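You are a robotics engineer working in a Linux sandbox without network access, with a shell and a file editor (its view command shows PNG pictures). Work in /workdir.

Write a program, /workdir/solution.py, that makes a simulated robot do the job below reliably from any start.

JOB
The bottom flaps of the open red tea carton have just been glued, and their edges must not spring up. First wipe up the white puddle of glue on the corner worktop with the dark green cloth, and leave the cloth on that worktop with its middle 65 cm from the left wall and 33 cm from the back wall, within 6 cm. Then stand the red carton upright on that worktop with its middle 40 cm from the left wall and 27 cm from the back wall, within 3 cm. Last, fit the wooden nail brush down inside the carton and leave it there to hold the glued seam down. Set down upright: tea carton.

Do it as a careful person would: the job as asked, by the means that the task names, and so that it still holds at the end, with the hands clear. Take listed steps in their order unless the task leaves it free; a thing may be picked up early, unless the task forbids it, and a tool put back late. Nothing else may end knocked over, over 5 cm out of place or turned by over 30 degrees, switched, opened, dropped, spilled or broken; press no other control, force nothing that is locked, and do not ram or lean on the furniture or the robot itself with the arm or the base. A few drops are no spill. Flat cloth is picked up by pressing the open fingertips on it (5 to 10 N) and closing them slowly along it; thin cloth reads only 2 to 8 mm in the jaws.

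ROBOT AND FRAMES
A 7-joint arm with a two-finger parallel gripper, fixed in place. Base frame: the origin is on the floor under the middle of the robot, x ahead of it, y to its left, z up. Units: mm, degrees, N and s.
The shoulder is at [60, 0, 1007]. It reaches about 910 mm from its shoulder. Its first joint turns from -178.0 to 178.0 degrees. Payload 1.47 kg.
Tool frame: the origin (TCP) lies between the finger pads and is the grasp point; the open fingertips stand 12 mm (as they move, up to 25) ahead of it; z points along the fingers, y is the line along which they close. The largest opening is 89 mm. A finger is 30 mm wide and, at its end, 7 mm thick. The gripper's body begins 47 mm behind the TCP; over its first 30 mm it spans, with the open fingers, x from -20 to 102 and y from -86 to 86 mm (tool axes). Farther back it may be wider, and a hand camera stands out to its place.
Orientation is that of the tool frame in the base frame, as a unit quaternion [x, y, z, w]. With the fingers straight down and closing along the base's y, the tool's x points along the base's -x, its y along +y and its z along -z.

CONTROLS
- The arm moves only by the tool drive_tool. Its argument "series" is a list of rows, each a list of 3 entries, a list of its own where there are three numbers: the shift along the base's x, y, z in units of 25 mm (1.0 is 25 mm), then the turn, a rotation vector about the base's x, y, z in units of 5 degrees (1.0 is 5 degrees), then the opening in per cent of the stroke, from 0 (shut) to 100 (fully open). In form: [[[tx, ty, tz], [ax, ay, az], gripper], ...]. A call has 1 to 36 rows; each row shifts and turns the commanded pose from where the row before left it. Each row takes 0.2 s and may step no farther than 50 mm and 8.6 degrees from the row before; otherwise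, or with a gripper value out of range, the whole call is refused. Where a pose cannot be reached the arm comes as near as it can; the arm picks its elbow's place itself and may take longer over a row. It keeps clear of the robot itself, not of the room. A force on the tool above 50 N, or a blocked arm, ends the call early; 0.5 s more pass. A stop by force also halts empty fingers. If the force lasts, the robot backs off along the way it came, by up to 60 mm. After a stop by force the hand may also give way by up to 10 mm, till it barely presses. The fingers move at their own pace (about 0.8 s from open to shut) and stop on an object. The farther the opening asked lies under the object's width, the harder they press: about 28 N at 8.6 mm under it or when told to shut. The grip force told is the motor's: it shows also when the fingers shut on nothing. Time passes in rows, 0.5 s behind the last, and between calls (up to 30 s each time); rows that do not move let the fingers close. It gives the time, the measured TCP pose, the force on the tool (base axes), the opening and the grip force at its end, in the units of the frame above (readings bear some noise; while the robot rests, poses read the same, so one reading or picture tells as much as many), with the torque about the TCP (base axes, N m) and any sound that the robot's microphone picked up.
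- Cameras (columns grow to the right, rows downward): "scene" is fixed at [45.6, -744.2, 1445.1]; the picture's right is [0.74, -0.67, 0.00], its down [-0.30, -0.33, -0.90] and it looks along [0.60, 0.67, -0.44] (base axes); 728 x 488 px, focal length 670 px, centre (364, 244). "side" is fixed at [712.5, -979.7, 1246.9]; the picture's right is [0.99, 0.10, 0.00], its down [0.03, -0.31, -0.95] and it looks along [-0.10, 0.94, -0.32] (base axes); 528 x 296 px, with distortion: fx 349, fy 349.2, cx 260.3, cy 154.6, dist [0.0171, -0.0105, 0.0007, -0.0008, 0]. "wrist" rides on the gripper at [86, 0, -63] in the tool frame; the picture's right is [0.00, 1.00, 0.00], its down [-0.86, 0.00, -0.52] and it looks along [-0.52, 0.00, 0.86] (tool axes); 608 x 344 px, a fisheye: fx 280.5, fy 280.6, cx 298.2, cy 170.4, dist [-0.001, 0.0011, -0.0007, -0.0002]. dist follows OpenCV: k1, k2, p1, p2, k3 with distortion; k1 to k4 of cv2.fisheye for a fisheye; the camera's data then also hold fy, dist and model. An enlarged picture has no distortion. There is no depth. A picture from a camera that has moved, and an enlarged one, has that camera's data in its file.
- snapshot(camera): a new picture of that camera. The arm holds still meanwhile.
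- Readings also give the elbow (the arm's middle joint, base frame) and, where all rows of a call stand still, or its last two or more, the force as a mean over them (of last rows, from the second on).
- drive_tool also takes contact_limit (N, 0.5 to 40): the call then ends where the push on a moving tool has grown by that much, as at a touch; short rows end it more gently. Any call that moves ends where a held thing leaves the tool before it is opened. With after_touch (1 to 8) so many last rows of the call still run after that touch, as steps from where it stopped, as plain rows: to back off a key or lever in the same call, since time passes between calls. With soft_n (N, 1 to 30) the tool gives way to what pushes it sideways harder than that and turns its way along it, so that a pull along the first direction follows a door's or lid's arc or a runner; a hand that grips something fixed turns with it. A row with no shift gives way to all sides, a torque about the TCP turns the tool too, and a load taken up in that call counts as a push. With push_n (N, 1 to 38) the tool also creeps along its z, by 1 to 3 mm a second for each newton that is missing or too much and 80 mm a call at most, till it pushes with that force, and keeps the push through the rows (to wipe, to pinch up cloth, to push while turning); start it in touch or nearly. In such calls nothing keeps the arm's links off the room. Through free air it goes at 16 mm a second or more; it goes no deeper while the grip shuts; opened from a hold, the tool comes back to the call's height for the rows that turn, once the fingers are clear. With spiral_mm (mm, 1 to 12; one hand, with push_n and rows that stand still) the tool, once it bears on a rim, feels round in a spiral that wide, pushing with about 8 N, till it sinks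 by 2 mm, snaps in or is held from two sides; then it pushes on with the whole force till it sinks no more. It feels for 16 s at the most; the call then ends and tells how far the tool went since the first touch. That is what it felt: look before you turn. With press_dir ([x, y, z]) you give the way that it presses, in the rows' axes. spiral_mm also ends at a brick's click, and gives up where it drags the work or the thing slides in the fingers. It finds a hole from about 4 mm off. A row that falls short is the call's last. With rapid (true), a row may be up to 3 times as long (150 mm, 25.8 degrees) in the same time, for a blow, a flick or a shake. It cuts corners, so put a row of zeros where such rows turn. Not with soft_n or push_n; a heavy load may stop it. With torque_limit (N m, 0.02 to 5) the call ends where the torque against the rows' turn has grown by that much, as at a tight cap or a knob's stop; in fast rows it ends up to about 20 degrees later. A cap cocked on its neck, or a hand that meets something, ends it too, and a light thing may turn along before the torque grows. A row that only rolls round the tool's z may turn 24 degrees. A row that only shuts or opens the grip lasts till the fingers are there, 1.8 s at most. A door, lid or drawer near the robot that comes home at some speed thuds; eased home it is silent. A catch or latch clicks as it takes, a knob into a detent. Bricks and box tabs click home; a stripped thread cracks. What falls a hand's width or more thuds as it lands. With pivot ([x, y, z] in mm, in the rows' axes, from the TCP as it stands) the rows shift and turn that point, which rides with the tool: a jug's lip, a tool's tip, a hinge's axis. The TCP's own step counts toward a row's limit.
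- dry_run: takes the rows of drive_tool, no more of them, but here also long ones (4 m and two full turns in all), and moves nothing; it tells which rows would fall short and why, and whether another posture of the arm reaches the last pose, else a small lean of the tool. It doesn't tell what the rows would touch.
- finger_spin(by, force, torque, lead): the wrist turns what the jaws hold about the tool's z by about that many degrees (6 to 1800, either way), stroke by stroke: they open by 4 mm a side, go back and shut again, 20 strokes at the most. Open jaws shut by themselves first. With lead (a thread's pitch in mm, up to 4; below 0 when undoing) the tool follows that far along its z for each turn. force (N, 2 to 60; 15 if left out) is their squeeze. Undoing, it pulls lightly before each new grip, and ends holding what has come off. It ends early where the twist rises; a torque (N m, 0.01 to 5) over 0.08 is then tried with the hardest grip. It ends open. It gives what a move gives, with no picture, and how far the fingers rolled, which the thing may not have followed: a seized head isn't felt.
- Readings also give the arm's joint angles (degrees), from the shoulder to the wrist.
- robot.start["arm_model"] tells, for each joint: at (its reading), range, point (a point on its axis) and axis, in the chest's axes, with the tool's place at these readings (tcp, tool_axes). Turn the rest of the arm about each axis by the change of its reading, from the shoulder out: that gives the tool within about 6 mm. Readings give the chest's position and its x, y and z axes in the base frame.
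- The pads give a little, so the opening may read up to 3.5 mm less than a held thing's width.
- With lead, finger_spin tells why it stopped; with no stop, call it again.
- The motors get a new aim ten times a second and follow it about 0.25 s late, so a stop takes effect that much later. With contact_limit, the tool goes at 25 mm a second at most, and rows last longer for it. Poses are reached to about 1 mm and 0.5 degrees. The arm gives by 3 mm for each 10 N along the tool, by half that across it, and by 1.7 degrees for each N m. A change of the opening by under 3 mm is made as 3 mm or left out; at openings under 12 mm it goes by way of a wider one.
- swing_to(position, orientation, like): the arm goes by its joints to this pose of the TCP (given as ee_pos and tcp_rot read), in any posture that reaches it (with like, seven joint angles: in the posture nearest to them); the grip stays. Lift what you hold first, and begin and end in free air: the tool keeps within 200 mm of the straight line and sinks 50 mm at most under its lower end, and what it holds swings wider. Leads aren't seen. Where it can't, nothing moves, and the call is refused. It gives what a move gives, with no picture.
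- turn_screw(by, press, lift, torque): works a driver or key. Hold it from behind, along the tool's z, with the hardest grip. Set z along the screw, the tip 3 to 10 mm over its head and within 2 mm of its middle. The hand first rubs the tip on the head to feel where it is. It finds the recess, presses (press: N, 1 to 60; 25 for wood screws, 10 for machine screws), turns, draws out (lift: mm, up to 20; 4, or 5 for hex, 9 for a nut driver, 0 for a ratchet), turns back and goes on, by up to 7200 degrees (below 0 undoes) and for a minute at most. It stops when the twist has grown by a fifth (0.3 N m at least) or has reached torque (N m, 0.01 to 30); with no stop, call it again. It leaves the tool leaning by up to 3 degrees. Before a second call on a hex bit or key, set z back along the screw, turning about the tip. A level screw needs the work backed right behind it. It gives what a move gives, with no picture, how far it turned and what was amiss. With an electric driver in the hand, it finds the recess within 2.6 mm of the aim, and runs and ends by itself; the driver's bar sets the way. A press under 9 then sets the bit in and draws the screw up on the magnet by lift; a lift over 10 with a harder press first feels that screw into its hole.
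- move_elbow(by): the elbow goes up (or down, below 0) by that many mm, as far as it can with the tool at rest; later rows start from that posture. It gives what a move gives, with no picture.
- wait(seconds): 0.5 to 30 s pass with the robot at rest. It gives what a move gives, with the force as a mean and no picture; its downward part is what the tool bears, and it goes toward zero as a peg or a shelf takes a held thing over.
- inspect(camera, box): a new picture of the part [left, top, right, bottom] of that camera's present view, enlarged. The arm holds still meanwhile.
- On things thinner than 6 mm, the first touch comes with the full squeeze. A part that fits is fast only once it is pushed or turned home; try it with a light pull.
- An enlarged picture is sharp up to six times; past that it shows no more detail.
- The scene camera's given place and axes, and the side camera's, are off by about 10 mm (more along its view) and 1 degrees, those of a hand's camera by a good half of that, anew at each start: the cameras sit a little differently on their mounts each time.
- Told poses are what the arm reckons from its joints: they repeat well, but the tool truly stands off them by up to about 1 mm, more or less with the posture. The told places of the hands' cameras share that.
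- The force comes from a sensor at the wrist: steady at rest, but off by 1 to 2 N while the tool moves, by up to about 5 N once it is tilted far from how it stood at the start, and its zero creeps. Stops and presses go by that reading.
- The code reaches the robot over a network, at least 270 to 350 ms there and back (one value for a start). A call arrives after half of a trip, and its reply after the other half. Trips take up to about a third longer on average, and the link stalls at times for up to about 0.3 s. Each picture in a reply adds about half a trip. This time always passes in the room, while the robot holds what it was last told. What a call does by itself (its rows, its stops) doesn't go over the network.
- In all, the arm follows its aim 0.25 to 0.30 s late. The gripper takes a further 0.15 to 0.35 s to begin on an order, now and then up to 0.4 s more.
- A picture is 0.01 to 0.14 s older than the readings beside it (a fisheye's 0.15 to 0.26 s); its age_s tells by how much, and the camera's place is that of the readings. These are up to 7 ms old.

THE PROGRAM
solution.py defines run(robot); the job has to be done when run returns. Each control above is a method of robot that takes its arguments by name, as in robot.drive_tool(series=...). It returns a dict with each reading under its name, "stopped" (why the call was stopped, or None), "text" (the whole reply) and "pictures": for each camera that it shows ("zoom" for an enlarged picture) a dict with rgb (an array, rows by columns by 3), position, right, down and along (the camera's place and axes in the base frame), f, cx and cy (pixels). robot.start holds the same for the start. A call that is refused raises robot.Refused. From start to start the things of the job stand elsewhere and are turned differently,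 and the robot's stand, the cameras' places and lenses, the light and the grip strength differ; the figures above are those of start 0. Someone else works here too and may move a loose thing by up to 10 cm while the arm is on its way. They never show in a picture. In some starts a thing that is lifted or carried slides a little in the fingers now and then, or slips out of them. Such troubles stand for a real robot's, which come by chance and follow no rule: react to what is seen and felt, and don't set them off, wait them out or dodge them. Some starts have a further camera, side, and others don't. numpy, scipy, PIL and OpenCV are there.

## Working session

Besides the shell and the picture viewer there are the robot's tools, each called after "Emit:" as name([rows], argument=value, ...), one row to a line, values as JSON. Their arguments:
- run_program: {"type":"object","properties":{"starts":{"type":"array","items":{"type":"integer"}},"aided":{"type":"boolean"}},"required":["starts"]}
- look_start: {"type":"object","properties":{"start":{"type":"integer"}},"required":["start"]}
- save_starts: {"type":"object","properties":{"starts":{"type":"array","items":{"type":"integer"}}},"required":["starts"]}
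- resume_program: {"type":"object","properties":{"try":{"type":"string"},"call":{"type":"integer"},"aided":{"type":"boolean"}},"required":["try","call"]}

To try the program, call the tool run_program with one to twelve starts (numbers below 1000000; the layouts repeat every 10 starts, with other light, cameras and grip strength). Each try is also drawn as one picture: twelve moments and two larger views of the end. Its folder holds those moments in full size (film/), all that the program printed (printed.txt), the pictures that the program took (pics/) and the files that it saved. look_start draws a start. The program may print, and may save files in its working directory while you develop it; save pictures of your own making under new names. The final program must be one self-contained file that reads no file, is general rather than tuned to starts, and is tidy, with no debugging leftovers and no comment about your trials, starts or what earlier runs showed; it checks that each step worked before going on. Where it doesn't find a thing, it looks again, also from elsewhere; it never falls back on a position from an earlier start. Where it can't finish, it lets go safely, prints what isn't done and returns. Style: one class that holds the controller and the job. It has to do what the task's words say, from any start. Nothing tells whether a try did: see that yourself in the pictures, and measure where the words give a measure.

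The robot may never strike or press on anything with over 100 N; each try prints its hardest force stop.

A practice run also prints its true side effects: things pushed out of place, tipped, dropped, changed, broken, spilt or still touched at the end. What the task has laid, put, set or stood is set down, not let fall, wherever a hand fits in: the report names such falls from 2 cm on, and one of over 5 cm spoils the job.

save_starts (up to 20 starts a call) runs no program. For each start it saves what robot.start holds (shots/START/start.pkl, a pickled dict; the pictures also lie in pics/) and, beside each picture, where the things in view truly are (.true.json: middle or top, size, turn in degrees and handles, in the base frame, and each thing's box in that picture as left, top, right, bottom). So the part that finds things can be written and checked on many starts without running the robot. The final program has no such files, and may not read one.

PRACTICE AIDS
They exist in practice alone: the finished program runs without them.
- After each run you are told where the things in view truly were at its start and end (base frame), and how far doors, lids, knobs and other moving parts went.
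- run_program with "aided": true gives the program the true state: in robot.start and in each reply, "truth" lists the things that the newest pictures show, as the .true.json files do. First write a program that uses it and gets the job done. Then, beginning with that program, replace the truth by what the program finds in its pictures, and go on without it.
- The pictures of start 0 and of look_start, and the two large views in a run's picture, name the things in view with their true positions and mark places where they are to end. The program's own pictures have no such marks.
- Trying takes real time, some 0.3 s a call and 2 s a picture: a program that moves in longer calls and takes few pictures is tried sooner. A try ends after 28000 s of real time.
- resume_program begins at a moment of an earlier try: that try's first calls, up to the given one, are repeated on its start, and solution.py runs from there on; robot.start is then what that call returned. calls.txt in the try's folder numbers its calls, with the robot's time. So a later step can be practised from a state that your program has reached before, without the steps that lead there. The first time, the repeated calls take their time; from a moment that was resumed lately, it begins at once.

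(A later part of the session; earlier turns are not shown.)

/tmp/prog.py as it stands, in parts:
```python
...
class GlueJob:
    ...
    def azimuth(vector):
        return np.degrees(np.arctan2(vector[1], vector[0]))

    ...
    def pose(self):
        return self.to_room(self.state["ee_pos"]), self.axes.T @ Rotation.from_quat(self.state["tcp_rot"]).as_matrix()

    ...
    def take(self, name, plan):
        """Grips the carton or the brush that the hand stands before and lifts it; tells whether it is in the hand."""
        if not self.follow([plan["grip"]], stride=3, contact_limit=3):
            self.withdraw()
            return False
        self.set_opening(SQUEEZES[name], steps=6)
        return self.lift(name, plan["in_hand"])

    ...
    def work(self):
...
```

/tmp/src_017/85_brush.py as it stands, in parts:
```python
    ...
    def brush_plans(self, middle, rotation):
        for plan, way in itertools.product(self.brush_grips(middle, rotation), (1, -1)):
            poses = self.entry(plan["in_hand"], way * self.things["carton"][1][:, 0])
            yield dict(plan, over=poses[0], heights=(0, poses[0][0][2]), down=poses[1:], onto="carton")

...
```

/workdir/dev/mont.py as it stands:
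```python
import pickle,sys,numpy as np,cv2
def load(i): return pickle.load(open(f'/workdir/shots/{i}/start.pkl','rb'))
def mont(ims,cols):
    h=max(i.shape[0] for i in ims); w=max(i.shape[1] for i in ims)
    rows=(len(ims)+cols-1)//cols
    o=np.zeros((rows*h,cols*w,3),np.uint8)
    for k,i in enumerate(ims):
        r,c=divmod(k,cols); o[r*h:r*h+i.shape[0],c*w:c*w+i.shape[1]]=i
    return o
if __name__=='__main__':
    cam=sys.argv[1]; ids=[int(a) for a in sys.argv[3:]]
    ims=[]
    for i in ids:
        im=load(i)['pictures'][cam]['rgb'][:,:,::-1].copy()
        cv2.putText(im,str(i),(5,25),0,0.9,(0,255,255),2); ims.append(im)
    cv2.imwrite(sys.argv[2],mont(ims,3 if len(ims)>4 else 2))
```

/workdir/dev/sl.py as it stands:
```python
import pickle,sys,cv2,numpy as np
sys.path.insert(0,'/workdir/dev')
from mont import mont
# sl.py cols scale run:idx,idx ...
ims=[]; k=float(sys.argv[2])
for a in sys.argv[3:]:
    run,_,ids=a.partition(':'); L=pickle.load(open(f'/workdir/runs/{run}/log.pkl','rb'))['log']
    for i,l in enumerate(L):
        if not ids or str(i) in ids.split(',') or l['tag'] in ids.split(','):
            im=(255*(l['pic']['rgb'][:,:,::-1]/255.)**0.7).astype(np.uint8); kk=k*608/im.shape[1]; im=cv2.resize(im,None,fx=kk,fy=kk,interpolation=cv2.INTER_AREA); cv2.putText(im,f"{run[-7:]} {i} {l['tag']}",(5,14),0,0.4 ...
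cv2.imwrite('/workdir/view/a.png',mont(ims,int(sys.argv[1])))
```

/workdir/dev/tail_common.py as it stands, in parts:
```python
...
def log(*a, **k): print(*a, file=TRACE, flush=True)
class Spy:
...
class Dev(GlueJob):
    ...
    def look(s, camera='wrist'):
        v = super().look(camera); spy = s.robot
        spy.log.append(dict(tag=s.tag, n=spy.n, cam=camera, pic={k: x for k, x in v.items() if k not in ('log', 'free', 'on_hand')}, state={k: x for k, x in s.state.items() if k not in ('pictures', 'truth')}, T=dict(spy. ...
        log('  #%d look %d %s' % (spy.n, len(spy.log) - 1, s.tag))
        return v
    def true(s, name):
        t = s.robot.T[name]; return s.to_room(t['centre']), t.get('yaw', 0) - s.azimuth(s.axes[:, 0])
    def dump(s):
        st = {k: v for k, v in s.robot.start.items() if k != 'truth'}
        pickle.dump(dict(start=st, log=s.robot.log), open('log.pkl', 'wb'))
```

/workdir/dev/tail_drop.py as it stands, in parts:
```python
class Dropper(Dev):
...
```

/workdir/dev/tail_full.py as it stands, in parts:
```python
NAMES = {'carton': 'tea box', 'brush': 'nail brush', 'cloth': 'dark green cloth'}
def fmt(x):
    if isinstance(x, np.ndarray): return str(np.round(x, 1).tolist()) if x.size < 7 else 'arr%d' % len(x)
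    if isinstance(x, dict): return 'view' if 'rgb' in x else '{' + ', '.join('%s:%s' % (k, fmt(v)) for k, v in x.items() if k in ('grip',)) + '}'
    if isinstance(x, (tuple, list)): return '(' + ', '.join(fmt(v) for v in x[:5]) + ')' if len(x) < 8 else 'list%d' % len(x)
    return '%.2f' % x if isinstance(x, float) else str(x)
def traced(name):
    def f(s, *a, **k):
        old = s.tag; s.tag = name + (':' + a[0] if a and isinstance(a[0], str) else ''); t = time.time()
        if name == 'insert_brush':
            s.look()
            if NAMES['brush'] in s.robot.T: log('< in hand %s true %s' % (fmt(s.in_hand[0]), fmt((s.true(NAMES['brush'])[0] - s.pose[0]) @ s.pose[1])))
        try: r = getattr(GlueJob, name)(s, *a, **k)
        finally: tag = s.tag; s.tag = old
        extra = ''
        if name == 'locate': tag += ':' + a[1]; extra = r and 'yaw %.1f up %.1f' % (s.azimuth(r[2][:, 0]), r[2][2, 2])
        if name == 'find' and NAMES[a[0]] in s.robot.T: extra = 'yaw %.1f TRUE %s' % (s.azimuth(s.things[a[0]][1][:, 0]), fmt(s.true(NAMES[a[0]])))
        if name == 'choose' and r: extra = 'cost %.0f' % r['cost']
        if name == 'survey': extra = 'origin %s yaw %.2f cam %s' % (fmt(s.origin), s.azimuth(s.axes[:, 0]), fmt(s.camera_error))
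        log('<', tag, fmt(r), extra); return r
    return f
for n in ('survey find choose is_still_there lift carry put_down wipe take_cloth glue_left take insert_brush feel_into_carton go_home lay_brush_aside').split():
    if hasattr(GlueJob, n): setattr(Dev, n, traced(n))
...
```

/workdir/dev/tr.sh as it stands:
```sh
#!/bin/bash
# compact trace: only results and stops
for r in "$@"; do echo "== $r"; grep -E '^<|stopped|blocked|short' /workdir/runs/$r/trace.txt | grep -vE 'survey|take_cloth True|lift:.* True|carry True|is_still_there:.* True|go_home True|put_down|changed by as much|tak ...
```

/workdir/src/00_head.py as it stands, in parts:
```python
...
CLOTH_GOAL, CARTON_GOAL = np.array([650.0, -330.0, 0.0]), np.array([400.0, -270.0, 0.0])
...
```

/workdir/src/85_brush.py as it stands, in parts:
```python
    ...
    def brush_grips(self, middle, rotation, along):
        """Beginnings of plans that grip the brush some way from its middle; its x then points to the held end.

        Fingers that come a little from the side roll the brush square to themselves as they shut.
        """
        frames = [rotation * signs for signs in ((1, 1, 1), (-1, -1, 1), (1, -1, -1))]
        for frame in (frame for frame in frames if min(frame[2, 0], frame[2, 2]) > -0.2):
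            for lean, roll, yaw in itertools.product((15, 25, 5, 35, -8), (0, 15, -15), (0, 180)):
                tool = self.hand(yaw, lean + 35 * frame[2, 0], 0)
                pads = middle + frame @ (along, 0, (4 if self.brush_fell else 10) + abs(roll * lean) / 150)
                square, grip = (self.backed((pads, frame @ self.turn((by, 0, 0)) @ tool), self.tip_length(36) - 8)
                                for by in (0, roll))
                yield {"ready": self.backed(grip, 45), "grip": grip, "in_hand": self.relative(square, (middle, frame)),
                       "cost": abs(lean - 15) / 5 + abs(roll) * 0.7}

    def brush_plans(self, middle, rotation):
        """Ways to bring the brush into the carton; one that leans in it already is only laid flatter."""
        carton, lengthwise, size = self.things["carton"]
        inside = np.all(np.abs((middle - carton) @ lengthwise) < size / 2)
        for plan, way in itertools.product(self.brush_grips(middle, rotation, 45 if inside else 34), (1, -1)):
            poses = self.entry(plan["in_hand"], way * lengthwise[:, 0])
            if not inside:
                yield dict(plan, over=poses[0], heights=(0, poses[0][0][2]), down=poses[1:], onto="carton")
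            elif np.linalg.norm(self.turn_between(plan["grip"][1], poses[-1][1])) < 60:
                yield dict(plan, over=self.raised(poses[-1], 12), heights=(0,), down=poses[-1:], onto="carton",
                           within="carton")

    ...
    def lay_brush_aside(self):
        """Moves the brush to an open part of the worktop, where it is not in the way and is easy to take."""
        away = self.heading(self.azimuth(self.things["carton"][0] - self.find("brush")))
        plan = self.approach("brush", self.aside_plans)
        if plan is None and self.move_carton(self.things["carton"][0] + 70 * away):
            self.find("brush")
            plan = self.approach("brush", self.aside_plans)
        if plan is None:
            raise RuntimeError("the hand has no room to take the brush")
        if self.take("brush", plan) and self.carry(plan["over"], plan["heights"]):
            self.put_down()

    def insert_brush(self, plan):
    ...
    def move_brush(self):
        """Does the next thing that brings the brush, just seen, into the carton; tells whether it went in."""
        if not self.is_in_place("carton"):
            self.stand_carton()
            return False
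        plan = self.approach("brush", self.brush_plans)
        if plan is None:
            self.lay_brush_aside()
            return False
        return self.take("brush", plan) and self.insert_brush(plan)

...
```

Emit:
run_program(starts=[0,1,2,3,4,5,6,7,8,9], aided=true)

```text
start 0: the program ran to its end; ended at 287 s after 104 calls; force stops 0; side effects: none; picture: runs/019_start0/film.png
truly, at the start (base frame, mm): dark green cloth middle [552.0, 113.0, 863.0], its own corners [[598.0, 173.0, 855.0], [588.0, 162.0, 861.0], [612.0, 145.0, 855.0], [555.0, 180.0, 864.0]], 29% lying open; corner worktop top [675.0, -35.0, 850.0], turned -90.0 degrees; tea box middle [735.0, 176.0, 889.0], turned -90.0 degrees; nail brush middle [583.0, 296.0, 867.0], turned 21.0 degrees
truly, at the end (base frame, mm): dark green cloth middle [579.0, -258.0, 863.0], its own corners [[627.0, -197.0, 857.0], [616.0, -205.0, 862.0], [639.0, -229.0, 855.0], [582.0, -189.0, 866.0]], 30% lying open; corner worktop top [675.0, -35.0, 850.0], turned -90.0 degrees; tea box middle [636.0, -7.0, 889.0], turned -90.0 degrees; nail brush middle [646.0, 9.0, 871.0], turned 93.0 degrees; right black switch middle [889.0, 13.0, 999.0], turned to -6.0 degrees (shut -6.0, open 6.0); left black switch middle [889.0, 37.0, 999.0], turned to -6.0 degrees (shut -6.0, open 6.0); baking paper box middle [820.0, 150.0, 874.0], turned -90.0 degrees
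truly, parts that move: right black switch turns from -6 (shut) to 6 (open) degrees: -6 at the start, -6 to -6 on the way, -6 at the end; left black switch turns from -6 (shut) to 6 (open) degrees: -6 at the start, -6 to -6 on the way, -6 at the end; night light switch turns from -8 (shut) to 8 (open) degrees: -8 at the start, -8 to -8 on the way, -8 at the end
Stopped: the hand has no room to take the brush. Not done: fitting the brush into the carton; the last check of the cloth's and the carton's place.

start 1: the program ran to its end; ended at 270 s after 100 calls; force stops 0; side effects: none; picture: runs/019_start1/film.png
truly, at the start (base frame, mm): dark green cloth middle [311.0, 470.0, 863.0], its own corners [[301.0, 545.0, 855.0], [301.0, 530.0, 861.0], [330.0, 536.0, 855.0], [265.0, 520.0, 864.0]], 29% lying open; corner worktop top [502.0, 453.0, 850.0], turned -45.0 degrees; tea box middle [410.0, 536.0, 889.0], turned -45.0 degrees; nail brush middle [179.0, 630.0, 867.0], turned -99.0 degrees
truly, at the end (base frame, mm): dark green cloth middle [593.0, 227.0, 866.0], its own corners [[576.0, 304.0, 853.0], [580.0, 289.0, 870.0], [603.0, 292.0, 853.0], [541.0, 277.0, 864.0]], 27% lying open; corner worktop top [502.0, 453.0, 850.0], turned -45.0 degrees; tea box middle [455.0, 446.0, 889.0], turned -45.0 degrees; nail brush middle [461.0, 445.0, 870.0], turned 138.0 degrees; right black switch middle [620.0, 638.0, 999.0], turned to -6.0 degrees (shut -6.0, open 6.0); left black switch middle [603.0, 655.0, 999.0], turned to -6.0 degrees (shut -6.0, open 6.0); baking paper box middle [486.0, 674.0, 874.0], turned -45.0 degrees
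truly, parts that move: right black switch turns from -6 (shut) to 6 (open) degrees: -6 at the start, -6 to -6 on the way, -6 at the end; left black switch turns from -6 (shut) to 6 (open) degrees: -6 at the start, -6 to -6 on the way, -6 at the end; night light switch turns from -8 (shut) to 8 (open) degrees: -8 at the start, -8 to -8 on the way, -8 at the end
The job is done.

start 2: the program ran to its end; ended at 285 s after 104 calls; force stops 0; side effects: none; picture: runs/019_start2/film.png
truly, at the start (base frame, mm): dark green cloth middle [311.0, 400.0, 863.0], its own corners [[300.0, 474.0, 855.0], [301.0, 460.0, 861.0], [330.0, 465.0, 855.0], [265.0, 449.0, 864.0]], 29% lying open; corner worktop top [502.0, 382.0, 850.0], turned -45.0 degrees; tea box middle [311.0, 624.0, 889.0], turned -45.0 degrees; nail brush middle [208.0, 496.0, 867.0], turned 141.0 degrees
truly, at the end (base frame, mm): dark green cloth middle [587.0, 159.0, 863.0], its own corners [[578.0, 235.0, 857.0], [576.0, 224.0, 863.0], [606.0, 224.0, 856.0], [540.0, 209.0, 867.0]], 30% lying open; corner worktop top [502.0, 382.0, 850.0], turned -45.0 degrees; tea box middle [450.0, 378.0, 889.0], turned -46.0 degrees; nail brush middle [440.0, 389.0, 870.0], turned 135.0 degrees; right black switch middle [619.0, 567.0, 999.0], turned to -6.0 degrees (shut -6.0, open 6.0); left black switch middle [602.0, 584.0, 999.0], turned to -6.0 degrees (shut -6.0, open 6.0); baking paper box middle [468.0, 621.0, 874.0], turned -45.0 degrees
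truly, parts that move: right black switch turns from -6 (shut) to 6 (open) degrees: -6 at the start, -6 to -6 on the way, -6 at the end; left black switch turns from -6 (shut) to 6 (open) degrees: -6 at the start, -6 to -6 on the way, -6 at the end; night light switch turns from -8 (shut) to 8 (open) degrees: -8 at the start, -8 to -8 on the way, -8 at the end
The job is done.

start 3: the program ran to its end; ended at 331 s after 119 calls; force stops 0; side effects: none; picture: runs/019_start3/film.png
truly, at the start (base frame, mm): dark green cloth middle [275.0, 435.0, 863.0], its own corners [[265.0, 510.0, 855.0], [265.0, 495.0, 861.0], [295.0, 501.0, 855.0], [230.0, 485.0, 864.0]], 29% lying open; corner worktop top [467.0, 417.0, 850.0], turned -45.0 degrees; tea box middle [384.0, 591.0, 889.0], turned -45.0 degrees; nail brush middle [241.0, 735.0, 867.0], turned -31.0 degrees
truly, at the end (base frame, mm): dark green cloth middle [553.0, 192.0, 863.0], its own corners [[544.0, 269.0, 857.0], [542.0, 256.0, 863.0], [574.0, 255.0, 855.0], [506.0, 242.0, 866.0]], 29% lying open; corner worktop top [467.0, 417.0, 850.0], turned -45.0 degrees; tea box middle [416.0, 411.0, 889.0], turned -44.0 degrees; nail brush middle [404.0, 426.0, 870.0], turned -43.0 degrees; right black switch middle [584.0, 603.0, 999.0], turned to -6.0 degrees (shut -6.0, open 6.0); left black switch middle [567.0, 620.0, 999.0], turned to -6.0 degrees (shut -6.0, open 6.0); baking paper box middle [454.0, 634.0, 874.0], turned -45.0 degrees
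truly, parts that move: right black switch turns from -6 (shut) to 6 (open) degrees: -6 at the start, -6 to -6 on the way, -6 at the end; left black switch turns from -6 (shut) to 6 (open) degrees: -6 at the start, -6 to -6 on the way, -6 at the end; night light switch turns from -8 (shut) to 8 (open) degrees: -8 at the start, -8 to -8 on the way, -8 at the end
The job is done.

start 4: the program ran to its end; ended at 295 s after 99 calls; force stops 0; side effects: none; picture: runs/019_start4/film.png
truly, at the start (base frame, mm): dark green cloth middle [205.0, 506.0, 863.0], its own corners [[194.0, 580.0, 855.0], [195.0, 566.0, 861.0], [224.0, 571.0, 855.0], [159.0, 555.0, 864.0]], 29% lying open; corner worktop top [396.0, 488.0, 850.0], turned -45.0 degrees; tea box middle [115.0, 706.0, 889.0], turned -45.0 degrees; nail brush middle [63.0, 610.0, 867.0], turned -10.0 degrees
truly, at the end (base frame, mm): dark green cloth middle [482.0, 262.0, 863.0], its own corners [[473.0, 339.0, 857.0], [472.0, 326.0, 863.0], [504.0, 325.0, 855.0], [436.0, 313.0, 867.0]], 29% lying open; corner worktop top [396.0, 488.0, 850.0], turned -45.0 degrees; tea box middle [346.0, 480.0, 889.0], turned -45.0 degrees; nail brush middle [360.0, 468.0, 870.0], turned 135.0 degrees; night light switch middle [757.0, 382.0, 996.0], turned to -8.0 degrees (shut -8.0, open 8.0); right black switch middle [513.0, 673.0, 999.0], turned to -6.0 degrees (shut -6.0, open 6.0); left black switch middle [496.0, 690.0, 999.0], turned to -6.0 degrees (shut -6.0, open 6.0); night light middle [777.0, 402.0, 1020.0], turned -45.0 degrees; bottle top middle [693.0, 85.0, 857.0], turned -45.0 degrees
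truly, parts that move: night light switch turns from -8 (shut) to 8 (open) degrees: -8 at the start, -8 to -8 on the way, -8 at the end; right black switch turns from -6 (shut) to 6 (open) degrees: -6 at the start, -6 to -6 on the way, -6 at the end; left black switch turns from -6 (shut) to 6 (open) degrees: -6 at the start, -6 to -6 on the way, -6 at the end
The job is done.

start 5: the program ran to its end; ended at 270 s after 99 calls; force stops 0; side effects: none; picture: runs/019_start5/film.png
truly, at the start (base frame, mm): dark green cloth middle [435.0, -275.0, 863.0], its own corners [[510.0, -265.0, 855.0], [495.0, -266.0, 861.0], [501.0, -295.0, 855.0], [485.0, -230.0, 864.0]], 29% lying open; corner worktop top [417.0, -467.0, 850.0], turned -135.0 degrees; tea box middle [673.0, -293.0, 889.0], turned -135.0 degrees; nail brush middle [562.0, -211.0, 867.0], turned 23.0 degrees
truly, at the end (base frame, mm): dark green cloth middle [192.0, -552.0, 863.0], its own corners [[269.0, -541.0, 857.0], [256.0, -541.0, 863.0], [255.0, -574.0, 855.0], [242.0, -506.0, 867.0]], 30% lying open; corner worktop top [417.0, -467.0, 850.0], turned -135.0 degrees; tea box middle [412.0, -414.0, 889.0], turned -135.0 degrees; nail brush middle [422.0, -407.0, 870.0], turned 46.0 degrees; mug middle [406.0, -387.0, 1379.0], turned 105.0 degrees; baking paper box middle [658.0, -431.0, 874.0], turned -135.0 degrees; left black switch middle [620.0, -567.0, 999.0], turned to -6.0 degrees (shut -6.0, open 6.0); right black switch middle [603.0, -584.0, 999.0], turned to -6.0 degrees (shut -6.0, open 6.0)
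truly, parts that move: left black switch turns from -6 (shut) to 6 (open) degrees: -6 at the start, -6 to -6 on the way, -6 at the end; right black switch turns from -6 (shut) to 6 (open) degrees: -6 at the start, -6 to -6 on the way, -6 at the end; night light switch turns from -8 (shut) to 8 (open) degrees: -8 at the start, -8 to -8 on the way, -8 at the end
The job is done.

start 6: the program ran to its end; ended at 302 s after 101 calls; force stops 0; side effects: none; picture: runs/019_start6/film.png
truly, at the start (base frame, mm): dark green cloth middle [205.0, 506.0, 863.0], its own corners [[194.0, 580.0, 855.0], [195.0, 566.0, 861.0], [224.0, 571.0, 855.0], [159.0, 555.0, 864.0]], 29% lying open; corner worktop top [396.0, 488.0, 850.0], turned -45.0 degrees; tea box middle [213.0, 808.0, 889.0], turned -45.0 degrees; nail brush middle [282.0, 620.0, 867.0], turned -44.0 degrees
truly, at the end (base frame, mm): dark green cloth middle [483.0, 264.0, 864.0], its own corners [[471.0, 338.0, 856.0], [471.0, 326.0, 862.0], [505.0, 325.0, 855.0], [437.0, 312.0, 866.0]], 29% lying open; corner worktop top [396.0, 488.0, 850.0], turned -45.0 degrees; tea box middle [345.0, 483.0, 889.0], turned -45.0 degrees; nail brush middle [359.0, 470.0, 870.0], turned -44.0 degrees; right black switch middle [513.0, 673.0, 999.0], turned to -6.0 degrees (shut -6.0, open 6.0); night light switch middle [757.0, 382.0, 996.0], turned to -8.0 degrees (shut -8.0, open 8.0); left black switch middle [496.0, 690.0, 999.0], turned to -6.0 degrees (shut -6.0, open 6.0); night light middle [777.0, 402.0, 1020.0], turned -45.0 degrees; bottle top middle [693.0, 85.0, 857.0], turned -45.0 degrees
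truly, parts that move: night light switch turns from -8 (shut) to 8 (open) degrees: -8 at the start, -8 to -8 on the way, -8 at the end; right black switch turns from -6 (shut) to 6 (open) degrees: -6 at the start, -6 to -6 on the way, -6 at the end; left black switch turns from -6 (shut) to 6 (open) degrees: -6 at the start, -6 to -6 on the way, -6 at the end
The job is done.

start 7: the program ran to its end; ended at 321 s after 117 calls; force stops 0; side effects: none; picture: runs/019_start7/film.png
truly, at the start (base frame, mm): dark green cloth middle [275.0, 506.0, 863.0], its own corners [[265.0, 581.0, 855.0], [265.0, 566.0, 861.0], [295.0, 571.0, 855.0], [230.0, 555.0, 864.0]], 29% lying open; corner worktop top [466.0, 488.0, 850.0], turned -45.0 degrees; tea box middle [436.0, 634.0, 889.0], turned -45.0 degrees; nail brush middle [169.0, 610.0, 867.0], turned -3.0 degrees; spray bottle trigger middle [630.0, -234.0, 1075.0], turned to -0.0 degrees (shut 0.0, open 20.0)
truly, at the end (base frame, mm): dark green cloth middle [552.0, 263.0, 863.0], its own corners [[543.0, 339.0, 857.0], [541.0, 326.0, 862.0], [574.0, 325.0, 855.0], [505.0, 312.0, 866.0]], 29% lying open; corner worktop top [466.0, 488.0, 850.0], turned -45.0 degrees; tea box middle [421.0, 481.0, 889.0], turned -44.0 degrees; nail brush middle [440.0, 473.0, 870.0], turned 137.0 degrees; right black switch middle [584.0, 673.0, 999.0], turned to -6.0 degrees (shut -6.0, open 6.0); left black switch middle [567.0, 690.0, 999.0], turned to -6.0 degrees (shut -6.0, open 6.0); night light switch middle [827.0, 382.0, 996.0], turned to -8.0 degrees (shut -8.0, open 8.0)
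truly, parts that move: spray bottle trigger turns from 0 (shut) to 20 (open) degrees: -0 at the start, -0 to -0 on the way, -0 at the end; right black switch turns from -6 (shut) to 6 (open) degrees: -6 at the start, -6 to -6 on the way, -6 at the end; left black switch turns from -6 (shut) to 6 (open) degrees: -6 at the start, -6 to -6 on the way, -6 at the end; night light switch turns from -8 (shut) to 8 (open) degrees: -8 at the start, -8 to -8 on the way, -8 at the end
The job is done.

start 8: the program ran to its end; ended at 294 s after 105 calls; force stops 0; side effects: none; picture: runs/019_start8/film.png
truly, at the start (base frame, mm): dark green cloth middle [275.0, 506.0, 863.0], its own corners [[265.0, 581.0, 855.0], [265.0, 566.0, 861.0], [295.0, 571.0, 855.0], [230.0, 555.0, 864.0]], 29% lying open; corner worktop top [466.0, 488.0, 850.0], turned -45.0 degrees; tea box middle [238.0, 722.0, 889.0], turned -45.0 degrees; nail brush middle [179.0, 635.0, 867.0], turned -169.0 degrees
truly, at the end (base frame, mm): dark green cloth middle [555.0, 262.0, 863.0], its own corners [[543.0, 339.0, 856.0], [544.0, 326.0, 863.0], [576.0, 325.0, 854.0], [508.0, 311.0, 866.0]], 30% lying open; corner worktop top [466.0, 488.0, 850.0], turned -45.0 degrees; tea box middle [416.0, 482.0, 889.0], turned -45.0 degrees; nail brush middle [427.0, 470.0, 871.0], turned 136.0 degrees; right black switch middle [584.0, 673.0, 999.0], turned to -6.0 degrees (shut -6.0, open 6.0); left black switch middle [567.0, 690.0, 999.0], turned to -6.0 degrees (shut -6.0, open 6.0); baking paper box middle [431.0, 728.0, 874.0], turned -45.0 degrees; night light switch middle [827.0, 382.0, 996.0], turned to -8.0 degrees (shut -8.0, open 8.0)
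truly, parts that move: right black switch turns from -6 (shut) to 6 (open) degrees: -6 at the start, -6 to -6 on the way, -6 at the end; left black switch turns from -6 (shut) to 6 (open) degrees: -6 at the start, -6 to -6 on the way, -6 at the end; night light switch turns from -8 (shut) to 8 (open) degrees: -8 at the start, -8 to -8 on the way, -8 at the end
The job is done.

start 9: the program ran to its end; ended at 306 s after 99 calls; force stops 0; side effects: none; picture: runs/019_start9/film.png
truly, at the start (base frame, mm): dark green cloth middle [452.0, 163.0, 863.0], its own corners [[498.0, 223.0, 855.0], [488.0, 212.0, 861.0], [512.0, 195.0, 855.0], [455.0, 230.0, 864.0]], 29% lying open; corner worktop top [575.0, 15.0, 850.0], turned -90.0 degrees; tea box middle [613.0, 236.0, 889.0], turned -90.0 degrees; nail brush middle [481.0, 369.0, 867.0], turned 114.0 degrees
truly, at the end (base frame, mm): dark green cloth middle [477.0, -207.0, 863.0], its own corners [[523.0, -145.0, 856.0], [514.0, -153.0, 864.0], [536.0, -176.0, 855.0], [479.0, -138.0, 867.0]], 30% lying open; corner worktop top [575.0, 15.0, 850.0], turned -90.0 degrees; tea box middle [536.0, 44.0, 889.0], turned -89.0 degrees; nail brush middle [536.0, 29.0, 871.0], turned -89.0 degrees; right black switch middle [789.0, 63.0, 999.0], turned to -6.0 degrees (shut -6.0, open 6.0); left black switch middle [789.0, 87.0, 999.0], turned to -6.0 degrees (shut -6.0, open 6.0); baking paper box middle [720.0, 194.0, 874.0], turned -90.0 degrees
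truly, parts that move: right black switch turns from -6 (shut) to 6 (open) degrees: -6 at the start, -6 to -6 on the way, -6 at the end; left black switch turns from -6 (shut) to 6 (open) degrees: -6 at the start, -6 to -6 on the way, -6 at the end; night light switch turns from -8 (shut) to 8 (open) degrees: -8 at the start, -8 to -8 on the way, -8 at the end
The job is done.
```

```bash
cd /workdir && for i in 0 1 2 3 4 5 6 7 8 9; do W=125 dev/tr.sh 019_start$i | sed -n '1p;/DROPPED/,$p' | grep -vE "search:c|insert_brush False|carry False|job is done"; done
```

```text
== 019_start0
< DROPPED 42
Stopped: the hand has no room to take the brush. Not done: fitting the brush into the carton; the last check of the cloth's and the carton's place.
== 019_start1
< DROPPED 45
== 019_start2
< DROPPED 48
== 019_start3
< DROPPED 58
== 019_start4
< DROPPED 64
== 019_start5
< DROPPED 45
== 019_start6
< DROPPED 78
== 019_start7
< DROPPED 70
  #81 drive36  t217 p[218, -270, 87] yaw103 tilt[0, -2] J[52, 44, 31, 64, -23, 79, 22] F[0.2, 0.3, 0.3] w24.8 row 20: the hel
== 019_start8
< DROPPED 100
== 019_start9
< DROPPED 115
```

```bash
cd /workdir && grep -n "def traced\|^class\|^NAMES" dev/tail_*.py; sed -n '/DROPPED/,$p' runs/019_start0/trace.txt | cut -c1-150; for i in 1 2 3 4 5 6 7 8 9; do echo "== $i"; sed -n '/DROPPED/,$p' runs/019_start$i/trace.txt | grep -E "contact_limit" | sed -E 's/J\[[^]]*\] //; s/\{.contact_limit.: /cl/' | cut -c1-110; done
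```

```text
dev/tail_common.py:6:class Spy:
dev/tail_common.py:24:class Dev(GlueJob):
dev/tail_drop.py:1:class Dropper(Dev):
dev/tail_full.py:1:NAMES = {'carton': 'tea box', 'brush': 'nail brush', 'cloth': 'dark green cloth'}
dev/tail_full.py:7:def traced(name):
dev/tail_full.py:24:class Faulty(Dev):
< DROPPED 42
  #63 drive5  t170 p[399, -281, 129] yaw181 tilt[0, 15] J[-36, 23, 36, 91, 2, 71, -93] F[0.1, -0.3, -0.3] w46.0 
  #64 drive6  t172 p[408, -280, 164] yaw181 tilt[0, 15] J[-36, 22, 36, 85, 2, 77, -94] F[0.7, 0.0, -0.4] w46.0 
  #65 drive3  t174 p[408, -280, 164] yaw181 tilt[0, 15] J[-36, 22, 36, 85, 2, 77, -94] F[0.7, -0.1, -0.3] w88.8 
  #66 drive22  t180 p[393, -399, 195] yaw90 tilt[38, 0] J[-38, -37, 36, 146, 43, 32, -31] F[-0.7, -0.4, -0.3] w88.8 
  #67 swing0  t182 p[391, -400, 195] yaw90 tilt[38, 0] J[0, -31, 0, 149, 0, 24, 0] F[-0.5, -0.7, 0.0] w88.8 
  #68 drive8  t184 p[250, -399, 173] yaw90 tilt[48, 0] J[-14, -29, 34, 153, -8, 7, 30] F[-0.8, -0.7, 0.0] w88.8 
  #69 look 17 
  #70 drive12  t189 p[434, -385, 150] yaw125 tilt[37, 26] J[47, -37, -59, 146, 4, 23, -54] F[-0.1, -0.8, -0.1] w88.8 
  #71 look 18 
  #72 drive20  t194 p[306, -385, 151] yaw55 tilt[37, -25] J[-24, -22, 43, 140, -38, 34, 84] F[-1.0, -0.4, -0.2] w88.8 
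  #73 look 19 
  #74 drive3  t199 p[306, -385, 151] yaw55 tilt[37, -26] J[-25, -22, 44, 140, -39, 34, 84] F[-0.9, -0.1, -0.1] w58.0 
  #75 drive29  t205 p[431, -266, 148] yaw181 tilt[0, 31] J[-22, 27, 9, 79, 26, 83, -110] F[0.6, -0.6, -0.2] w58.0 
  #76 drive17 {'contact_limit': 3} t210 p[407, -265, 109] yaw181 tilt[-1, 32] J[-20, 27, 9, 85, 27, 77, -111] F[0.6, -0.6, 0.3] w58.0 
  #77 drive8  t213 p[407, -266, 110] yaw181 tilt[-1, 32] J[-20, 27, 9, 85, 27, 77, -111] F[-0.3, -0.6, 2.6] w41.2 
  #78 drive5  t215 p[407, -266, 109] yaw181 tilt[-1, 32] J[-20, 27, 9, 85, 27, 77, -111] F[0.6, -0.5, -0.2] w46.0 
  #79 drive10  t218 p[441, -265, 165] yaw181 tilt[-1, 32] J[-23, 28, 9, 75, 26, 87, -110] F[0.7, -0.5, -0.1] w46.0 
  #80 drive3  t220 p[441, -265, 165] yaw181 tilt[-1, 32] J[-23, 28, 9, 75, 26, 87, -110] F[0.6, -0.5, -0.1] w88.5 
  #81 drive22  t225 p[392, -399, 195] yaw90 tilt[38, 0] J[-20, -32, 20, 148, 24, 26, -18] F[-0.4, -0.7, 0.1] w88.5 
  #82 swing0  t227 p[392, -400, 194] yaw90 tilt[38, 0] J[0, -31, 0, 149, 0, 24, 0] F[-0.6, -0.7, -0.1] w88.5 
  #83 drive8  t230 p[250, -398, 173] yaw90 tilt[48, 0] J[-14, -29, 34, 153, -7, 6, 30] F[-0.2, -0.9, -0.2] w88.5 
  #84 look 20 
  #85 drive14  t234 p[550, -448, 173] yaw90 tilt[48, 0] J[9, -41, -38, 159, -7, 12, -24] F[-0.4, -0.5, 0.0] w88.5 
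  #86 look 21 
  #87 drive18  t239 p[130, -368, 171] yaw90 tilt[48, 0] J[-41, -25, 70, 136, -13, 12, 48] F[-0.2, -1.0, 0.2] w88.5 
  #88 look 22 
  #89 drive12  t244 p[371, -385, 151] yaw125 tilt[37, 26] J[44, -32, -46, 150, 17, 17, -55] F[-0.1, -0.6, -0.2] w88.5 
  #90 look 23 
  #91 drive20  t249 p[244, -386, 150] yaw55 tilt[37, -26] J[-35, -22, 62, 134, -32, 39, 86] F[-1.1, -0.6, 0.2] w88.5 
  #92 look 24 
  #93 drive12  t254 p[250, -398, 172] yaw90 tilt[48, 0] J[-8, -27, 25, 152, -26, 7, 44] F[-0.6, -1.0, -0.3] w88.5 
  #94 look 25 
  #95 drive14  t258 p[550, -448, 171] yaw90 tilt[48, 0] J[14, -44, -44, 158, -23, 13, -13] F[-0.9, -0.7, 0.1] w88.5 
  #96 look 26 
  #97 drive18  t264 p[130, -368, 173] yaw90 tilt[48, 0] J[-30, -17, 60, 134, -38, 16, 67] F[-0.9, -0.8, -0.1] w88.5 
  #98 look 27 
  #99 drive15  t268 p[468, -360, 150] yaw125 tilt[37, 26] J[55, -36, -69, 139, 3, 25, -56] F[0.0, -0.7, 0.0] w88.5 
  #100 look 28 
  #101 drive20  t274 p[340, -360, 150] yaw55 tilt[37, -26] J[-11, -14, 25, 137, -51, 35, 88] F[-1.1, -0.4, 0.1] w88.5 
  #102 look 29 
  #103 drive12  t285 p[392, -400, 195] yaw90 tilt[38, 0] J[15, -32, -15, 148, -18, 25, 13] F[-0.4, -0.6, 0.3] w88.5 
  #104 swing0  t286 p[392, -400, 195] yaw90 tilt[38, 0] J[0, -31, 0, 149, 0, 24, 0] F[-0.6, -0.9, -0.2] w88.5 
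== 1
  #76 drive17 cl3} t207 p[398, -262, 108] yaw-0 tilt[0, -33] F[0.6, 0.0, 0.1] w57.6 
  #79 drive20 cl3} t217 p[412, -267, 118] yaw-0 tilt[0, 2] F[0.3, 0.1, -0.4] w28.1 
  #80 drive6 cl3} t219 p[411, -269, 106] yaw-0 tilt[0, 3] F[0.8, -0.2, -0.7] w28.1 
  #90 drive34 cl4} t248 p[400, -268, 62] yaw90 tilt[0, 0] F[0.2, 0.1, 0.7] w13.9 stopped in row 30: the force 
== 2
  #83 drive16 cl3} t226 p[359, -262, 108] yaw0 tilt[0, 17] F[1.0, 0.5, 0.0] w57.6 
  #86 drive13 cl3} t240 p[388, -272, 117] yaw1 tilt[0, 1] F[0.8, 0.6, -0.5] w36.0 
  #87 drive6 cl3} t242 p[389, -271, 105] yaw0 tilt[0, 1] F[0.5, 0.5, -0.6] w36.0 
  #96 drive34 cl4} t268 p[398, -274, 65] yaw89 tilt[10, 0] F[1.2, 0.6, 0.8] w13.7 stopped in row 29: the force
== 3
  #95 drive16 cl3} t269 p[304, -258, 116] yaw185 tilt[3, -35] F[-0.3, -0.1, -0.2] w57.9 
  #99 drive7 cl3} t278 p[362, -270, 115] yaw181 tilt[0, -25] F[-0.2, -0.2, -1.1] w36.5 
  #100 drive12 cl3} t281 p[377, -271, 110] yaw181 tilt[0, -5] F[-0.7, -0.1, -0.5] w36.5 
  #101 drive10 cl3} t284 p[399, -270, 108] yaw181 tilt[0, 12] F[-0.6, 0.0, -0.6] w36.5 
  #111 drive34 cl4} t314 p[398, -275, 65] yaw91 tilt[10, 0] F[-0.3, 0.0, 0.2] w13.6 stopped in row 29: the for
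== 4
  #74 drive17 cl3} t213 p[230, -277, 37] yaw98 tilt[15, 2] F[0.1, 0.2, 0.4] w58.1 
  #78 drive7 cl3} t229 p[433, -270, 113] yaw181 tilt[0, 5] F[0.1, -0.1, -0.3] w35.9 
  #79 drive11 cl3} t232 p[418, -271, 112] yaw181 tilt[0, -15] F[-0.1, -0.3, -0.2] w35.9 
  #80 drive10 cl3} t235 p[397, -272, 110] yaw181 tilt[1, -32] F[0.0, 0.3, -0.2] w35.9 
  #91 drive34 cl4} t272 p[400, -272, 63] yaw-89 tilt[0, 0] F[0.0, -0.5, 0.6] w14.1 stopped in row 29: the forc
== 5
  #78 drive17 cl3} t215 p[367, -270, 111] yaw181 tilt[0, 28] F[0.0, 0.1, 0.1] w57.7 
  #81 drive17 cl3} t224 p[387, -272, 118] yaw181 tilt[0, -2] F[0.3, 0.1, -0.5] w35.9 
  #82 drive6 cl3} t226 p[387, -271, 106] yaw181 tilt[0, -2] F[-0.1, 0.0, -0.7] w35.9 
  #91 drive34 cl4} t252 p[398, -276, 66] yaw91 tilt[10, 0] F[-0.1, -0.1, 0.8] w14.0 stopped in row 28: the for
== 6
  #76 drive17 cl3} t215 p[172, -298, 39] yaw177 tilt[-1, -14] F[0.0, 0.2, 0.1] w58.0 
  #81 drive7 cl3} t237 p[430, -269, 113] yaw1 tilt[0, 5] F[-0.3, 0.1, -0.3] w36.0 
  #82 drive12 cl3} t240 p[414, -271, 112] yaw1 tilt[0, -15] F[-0.4, -0.2, -0.4] w36.0 
  #83 drive10 cl3} t243 p[392, -271, 109] yaw0 tilt[0, -32] F[-0.1, -0.1, -0.3] w36.0 
  #93 drive34 cl4} t280 p[399, -270, 63] yaw-90 tilt[0, 0] F[-0.3, -0.1, 0.4] w14.0 stopped in row 29: the for
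== 7
  #78 drive16 cl3} t207 p[220, -273, 38] yaw181 tilt[0, -15] F[0.3, 0.2, 0.5] w57.9 
  #93 drive16 cl3} t252 p[244, -334, 38] yaw116 tilt[13, 7] F[0.3, 0.6, 0.3] w57.6 
  #97 drive7 cl3} t267 p[435, -264, 112] yaw182 tilt[0, 5] F[0.2, 0.3, -0.4] w35.2 
  #98 drive12 cl3} t271 p[420, -266, 112] yaw182 tilt[1, -15] F[0.5, 0.2, -0.1] w35.2 
  #99 drive10 cl3} t274 p[398, -266, 109] yaw182 tilt[1, -32] F[0.5, 0.2, 0.0] w35.2 
  #108 drive34 cl4} t302 p[404, -264, 63] yaw92 tilt[0, 0] F[0.0, -0.1, 1.1] w14.4 stopped in row 30: the forc
== 8
  #81 drive17 cl3} t229 p[220, -306, 39] yaw169 tilt[3, 15] F[0.3, -0.1, 0.4] w57.9 
  #85 drive6 cl3} t242 p[428, -269, 112] yaw181 tilt[0, 5] F[0.3, -0.4, -0.3] w33.9 
  #86 drive12 cl3} t245 p[413, -270, 112] yaw181 tilt[0, -15] F[0.3, -0.4, -0.4] w33.9 
  #87 drive10 cl3} t248 p[391, -270, 109] yaw181 tilt[1, -32] F[0.2, -0.4, -0.8] w33.9 
  #96 drive34 cl4} t275 p[397, -270, 65] yaw91 tilt[0, 0] F[0.2, -0.2, 0.3] w13.4 stopped in row 29: the force
== 9
  #76 drive17 cl3} t221 p[238, -304, 36] yaw180 tilt[0, -35] F[1.1, 0.3, 0.2] w58.0 
  #81 drive7 cl3} t243 p[436, -269, 115] yaw0 tilt[0, 25] F[-0.7, -0.2, -0.5] w33.8 
  #82 drive11 cl3} t246 p[422, -268, 111] yaw0 tilt[0, 5] F[-0.6, -0.1, -0.6] w33.8 
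  #83 drive10 cl3} t249 p[400, -270, 107] yaw0 tilt[0, -12] F[0.2, 0.3, -0.4] w33.8 
  #90 drive34 cl4} t278 p[402, -272, 64] yaw91 tilt[10, 0] F[-0.2, 0.0, 0.4] w14.0 stopped in row 28: the forc
```

```bash
cd /workdir && sed -n '/DROPPED/,$p' runs/019_start7/trace.txt | sed -E 's/J\[[^]]*\] //' | cut -c1-150 | sed -n '12,26p'; python dev/sl.py 4 0.7 019_start0:17,18,19,20,21,22,23,24,25,26,27,28,29 019_start7:17,18,19,20,21,22,23
```

```text
  #75 look 19 
  #76 drive3  t197 p[194, -363, 150] yaw55 tilt[37, -26] F[0.6, 0.3, 0.4] w57.9 
  #77 drive25  t203 p[208, -275, 81] yaw181 tilt[1, -15] F[0.4, -0.1, 0.4] w57.9 
  #78 drive16 {'contact_limit': 3} t207 p[220, -273, 38] yaw181 tilt[0, -15] F[0.3, 0.2, 0.5] w57.9 
  #79 drive8  t211 p[219, -273, 39] yaw181 tilt[0, -15] F[0.1, 0.2, 0.3] w36.0 
  #80 drive5  t213 p[220, -273, 60] yaw181 tilt[0, -15] F[0.5, 0.1, -0.4] w36.0 
  #81 drive36  t217 p[218, -270, 87] yaw103 tilt[0, -2] F[0.2, 0.3, 0.3] w24.8 stopped in row 20: the held thing left the tool; the commanded pose is 
  #82 drive5  t220 p[218, -270, 87] yaw103 tilt[0, -2] F[0.2, 0.2, 0.2] w45.6 
  #83 drive10  t223 p[216, -270, 152] yaw103 tilt[0, -2] F[0.3, 0.4, 0.1] w45.6 
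  #84 drive3  t225 p[216, -270, 152] yaw103 tilt[0, -2] F[0.4, 0.2, 0.0] w88.3 
  #85 drive15  t229 p[250, -398, 172] yaw90 tilt[48, 0] F[0.3, 0.8, 0.2] w88.3 
  #86 look 20 
  #87 drive12  t234 p[292, -390, 150] yaw125 tilt[37, 26] F[0.1, 0.7, 0.1] w88.3 
  #88 look 21 
  #89 drive20  t239 p[164, -390, 150] yaw55 tilt[37, -26] F[0.5, 0.5, 0.4] w88.3 
```

View /workdir/view/a.png

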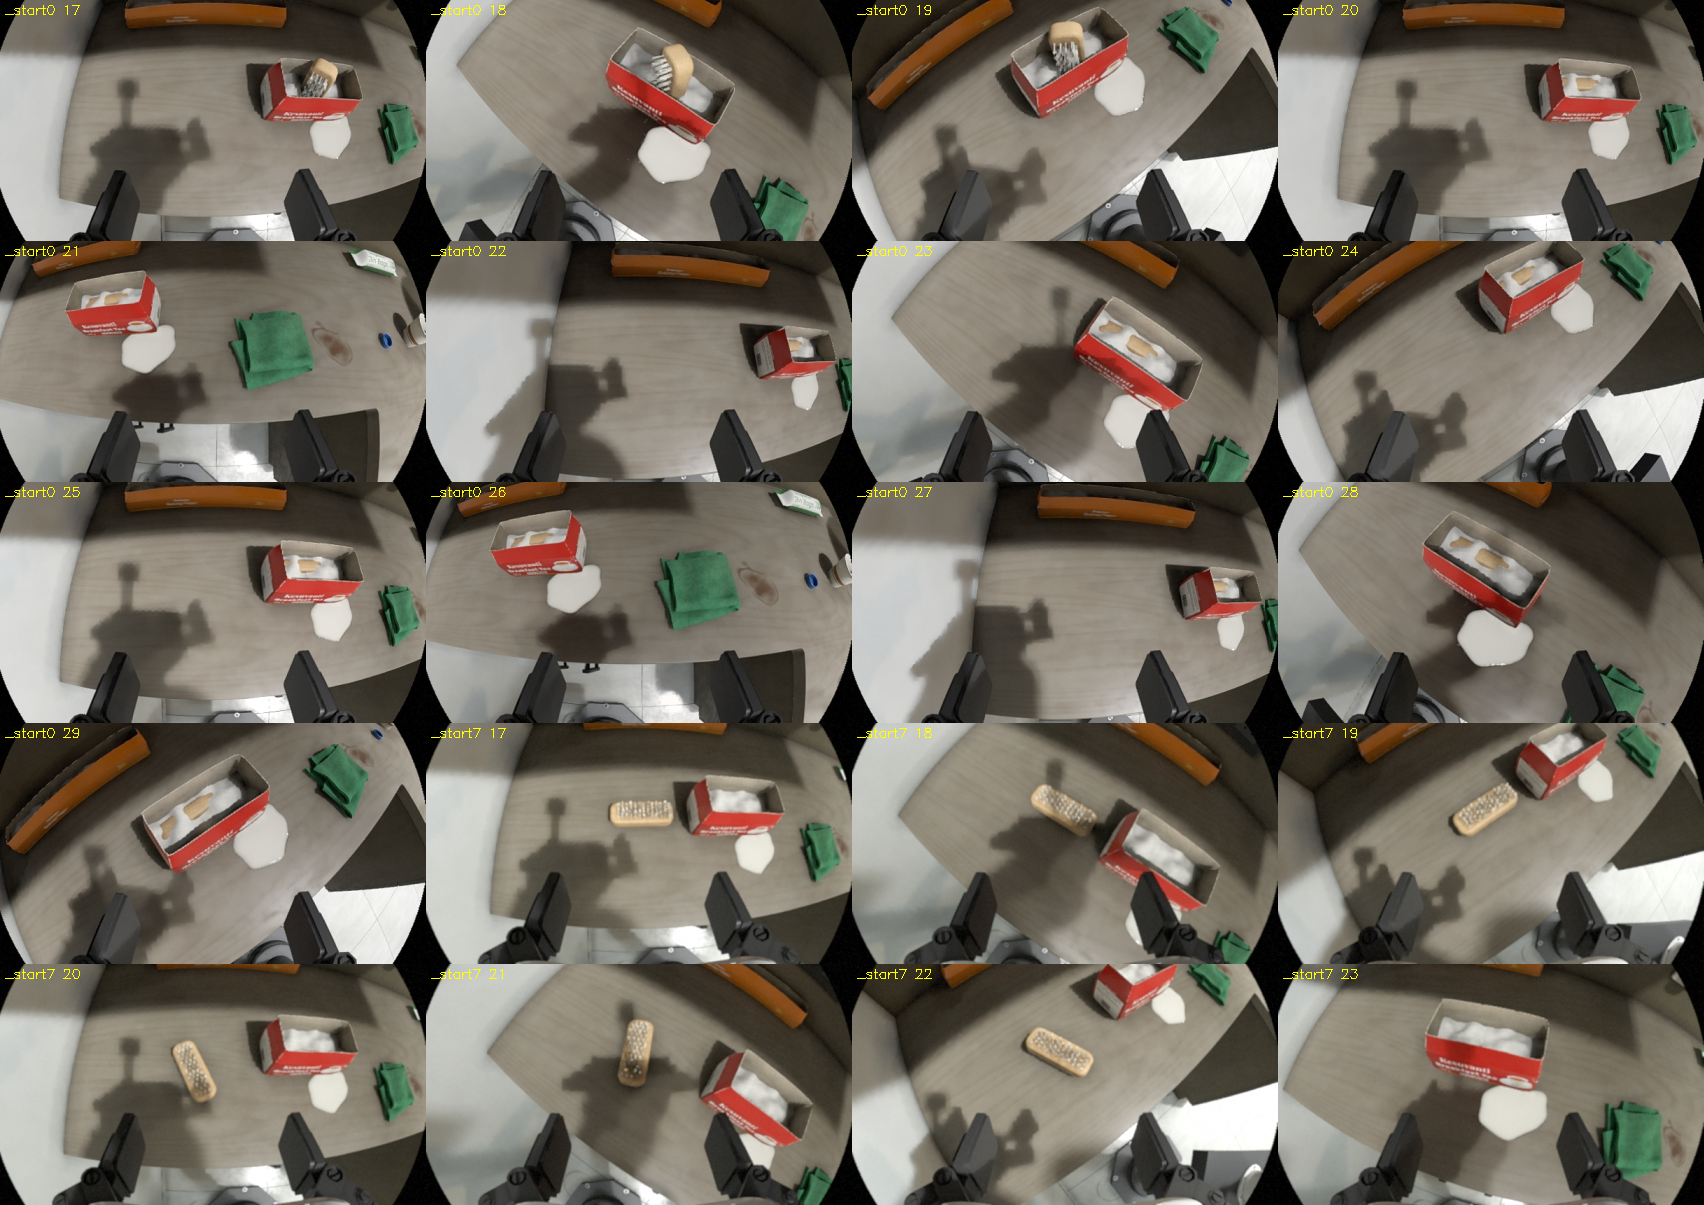

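```bash
cd /workdir && python - <<'EOF'
p='src/85_brush.py'; s=open(p).read()
s=s.replace("(4 if self.brush_fell else 10)","(2 if self.brush_fell else 10)")
s=s.replace('''    def brush_plans(self, middle, rotation):
        """Ways to bring the brush into the carton; one that leans in it already is only laid flatter."""
        carton, lengthwise, size = self.things["carton"]
        inside = np.all(np.abs((middle - carton) @ lengthwise) < size / 2)
''','''    def is_in_carton(self, point):
        middle, rotation, size = self.things["carton"]
        return np.all(np.abs((point - middle) @ rotation) < size / 2)

    def brush_plans(self, middle, rotation):
        """Ways to bring the brush into the carton; one that leans in it already is only laid flatter."""
        inside = self.is_in_carton(middle)
''')
s=s.replace("way * lengthwise[:, 0])",'way * self.things["carton"][1][:, 0])')
s=s.replace('''        if plan is None:
            self.lay_brush_aside()
            return False
        return self.take("brush", plan) and self.insert_brush(plan)
''','''        if plan:
            return self.take("brush", plan) and self.insert_brush(plan)
        if self.is_in_carton(self.things["brush"][0]):
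            del self.things["brush"]
            return True
        self.lay_brush_aside()
        return False
''')
s=s.replace("into the carton; tells whether it went in.\"\"\"\n        if not self.is_in_place","into the carton; tells whether it is in.\"\"\"\n        if not self.is_in_place")
open(p,'w').write(s)

f=open('dev/tail_full.py').read(); k=f.index('class Faulty'); head,rest=f[:k],f[k:]
head=head.replace("""        if name == 'insert_brush':
            s.look()
            if NAMES['brush'] in s.robot.T: log('< in hand %s true %s' % (fmt(s.in_hand[0]), fmt((s.true(NAMES['brush'])[0] - s.pose[0]) @ s.pose[1])))
""","""        if name == 'insert_brush': log('< width', s.state['grip_width'])
""")
head=head.replace("if name == 'find' and NAMES[a[0]] in s.robot.T: extra = 'yaw %.1f TRUE %s' % (s.azimuth(s.things[a[0]][1][:, 0]), fmt(s.true(NAMES[a[0]])))",
 "if name == 'search' and r: extra = '%s yaw %.0f up %.2f TRUE %s' % (fmt(s.things[a[0]][0]), s.azimuth(s.things[a[0]][1][:, 0]), s.things[a[0]][1][2, 0], NAMES[a[0]] in s.robot.T and fmt(s.true(NAMES[a[0]])))")
head=head.replace("'survey find choose","'survey search choose")
open('dev/tail_full.py','w').write(rest); open('dev/tail_common.py','a').write(head)
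d=open('dev/tail_drop.py').read()
open('dev/tail_drop.py','w').write(d[:d.index('D = {')]+'''    off = None; blind = False
    def stand_carton(s):
        if s.off is None: return super().stand_carton()
        off, s.off = np.r_[s.off, 0.], None
        CARTON_GOAL[:] += off; super().stand_carton()
        if s.keep: return
        CARTON_GOAL[:] -= off; c = s.things['carton']; s.things['carton'] = (c[0] - off, c[1], c[2]); s.blind = True
    def note(s, name, *a, **k):
        return False if s.blind and name == 'carton' else super().note(name, *a, **k)
    def insert_brush(s, plan):
        r = super().insert_brush(plan); s.blind = False; return r
D = {(735,176):42, (410,536):(0,75), (311,624):(70,0), (384,591):56, (115,706):(50,-50), (673,-293):(0,-70), (213,808):(-135,-9), (436,634):72, (238,722):(-60,20), (613,236):50}
def run(robot):
    spy = Spy(robot); j = Dropper(spy); spy.job = j
    c = np.array(spy.T['tea box']['centre'][:2]); f = min(D.items(), key=lambda f: np.linalg.norm(c - f[0]))[1]; log('< FAULT', f)
    if isinstance(f, tuple): j.off = f; j.keep = f[0] < -100
    else: j.dist = f
    try: j.work()
    except Exception: print(traceback.format_exc()[-900:])
    j.dump()
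''')
EOF
dev/build.sh drop
```

```text
1448 solution.py
```

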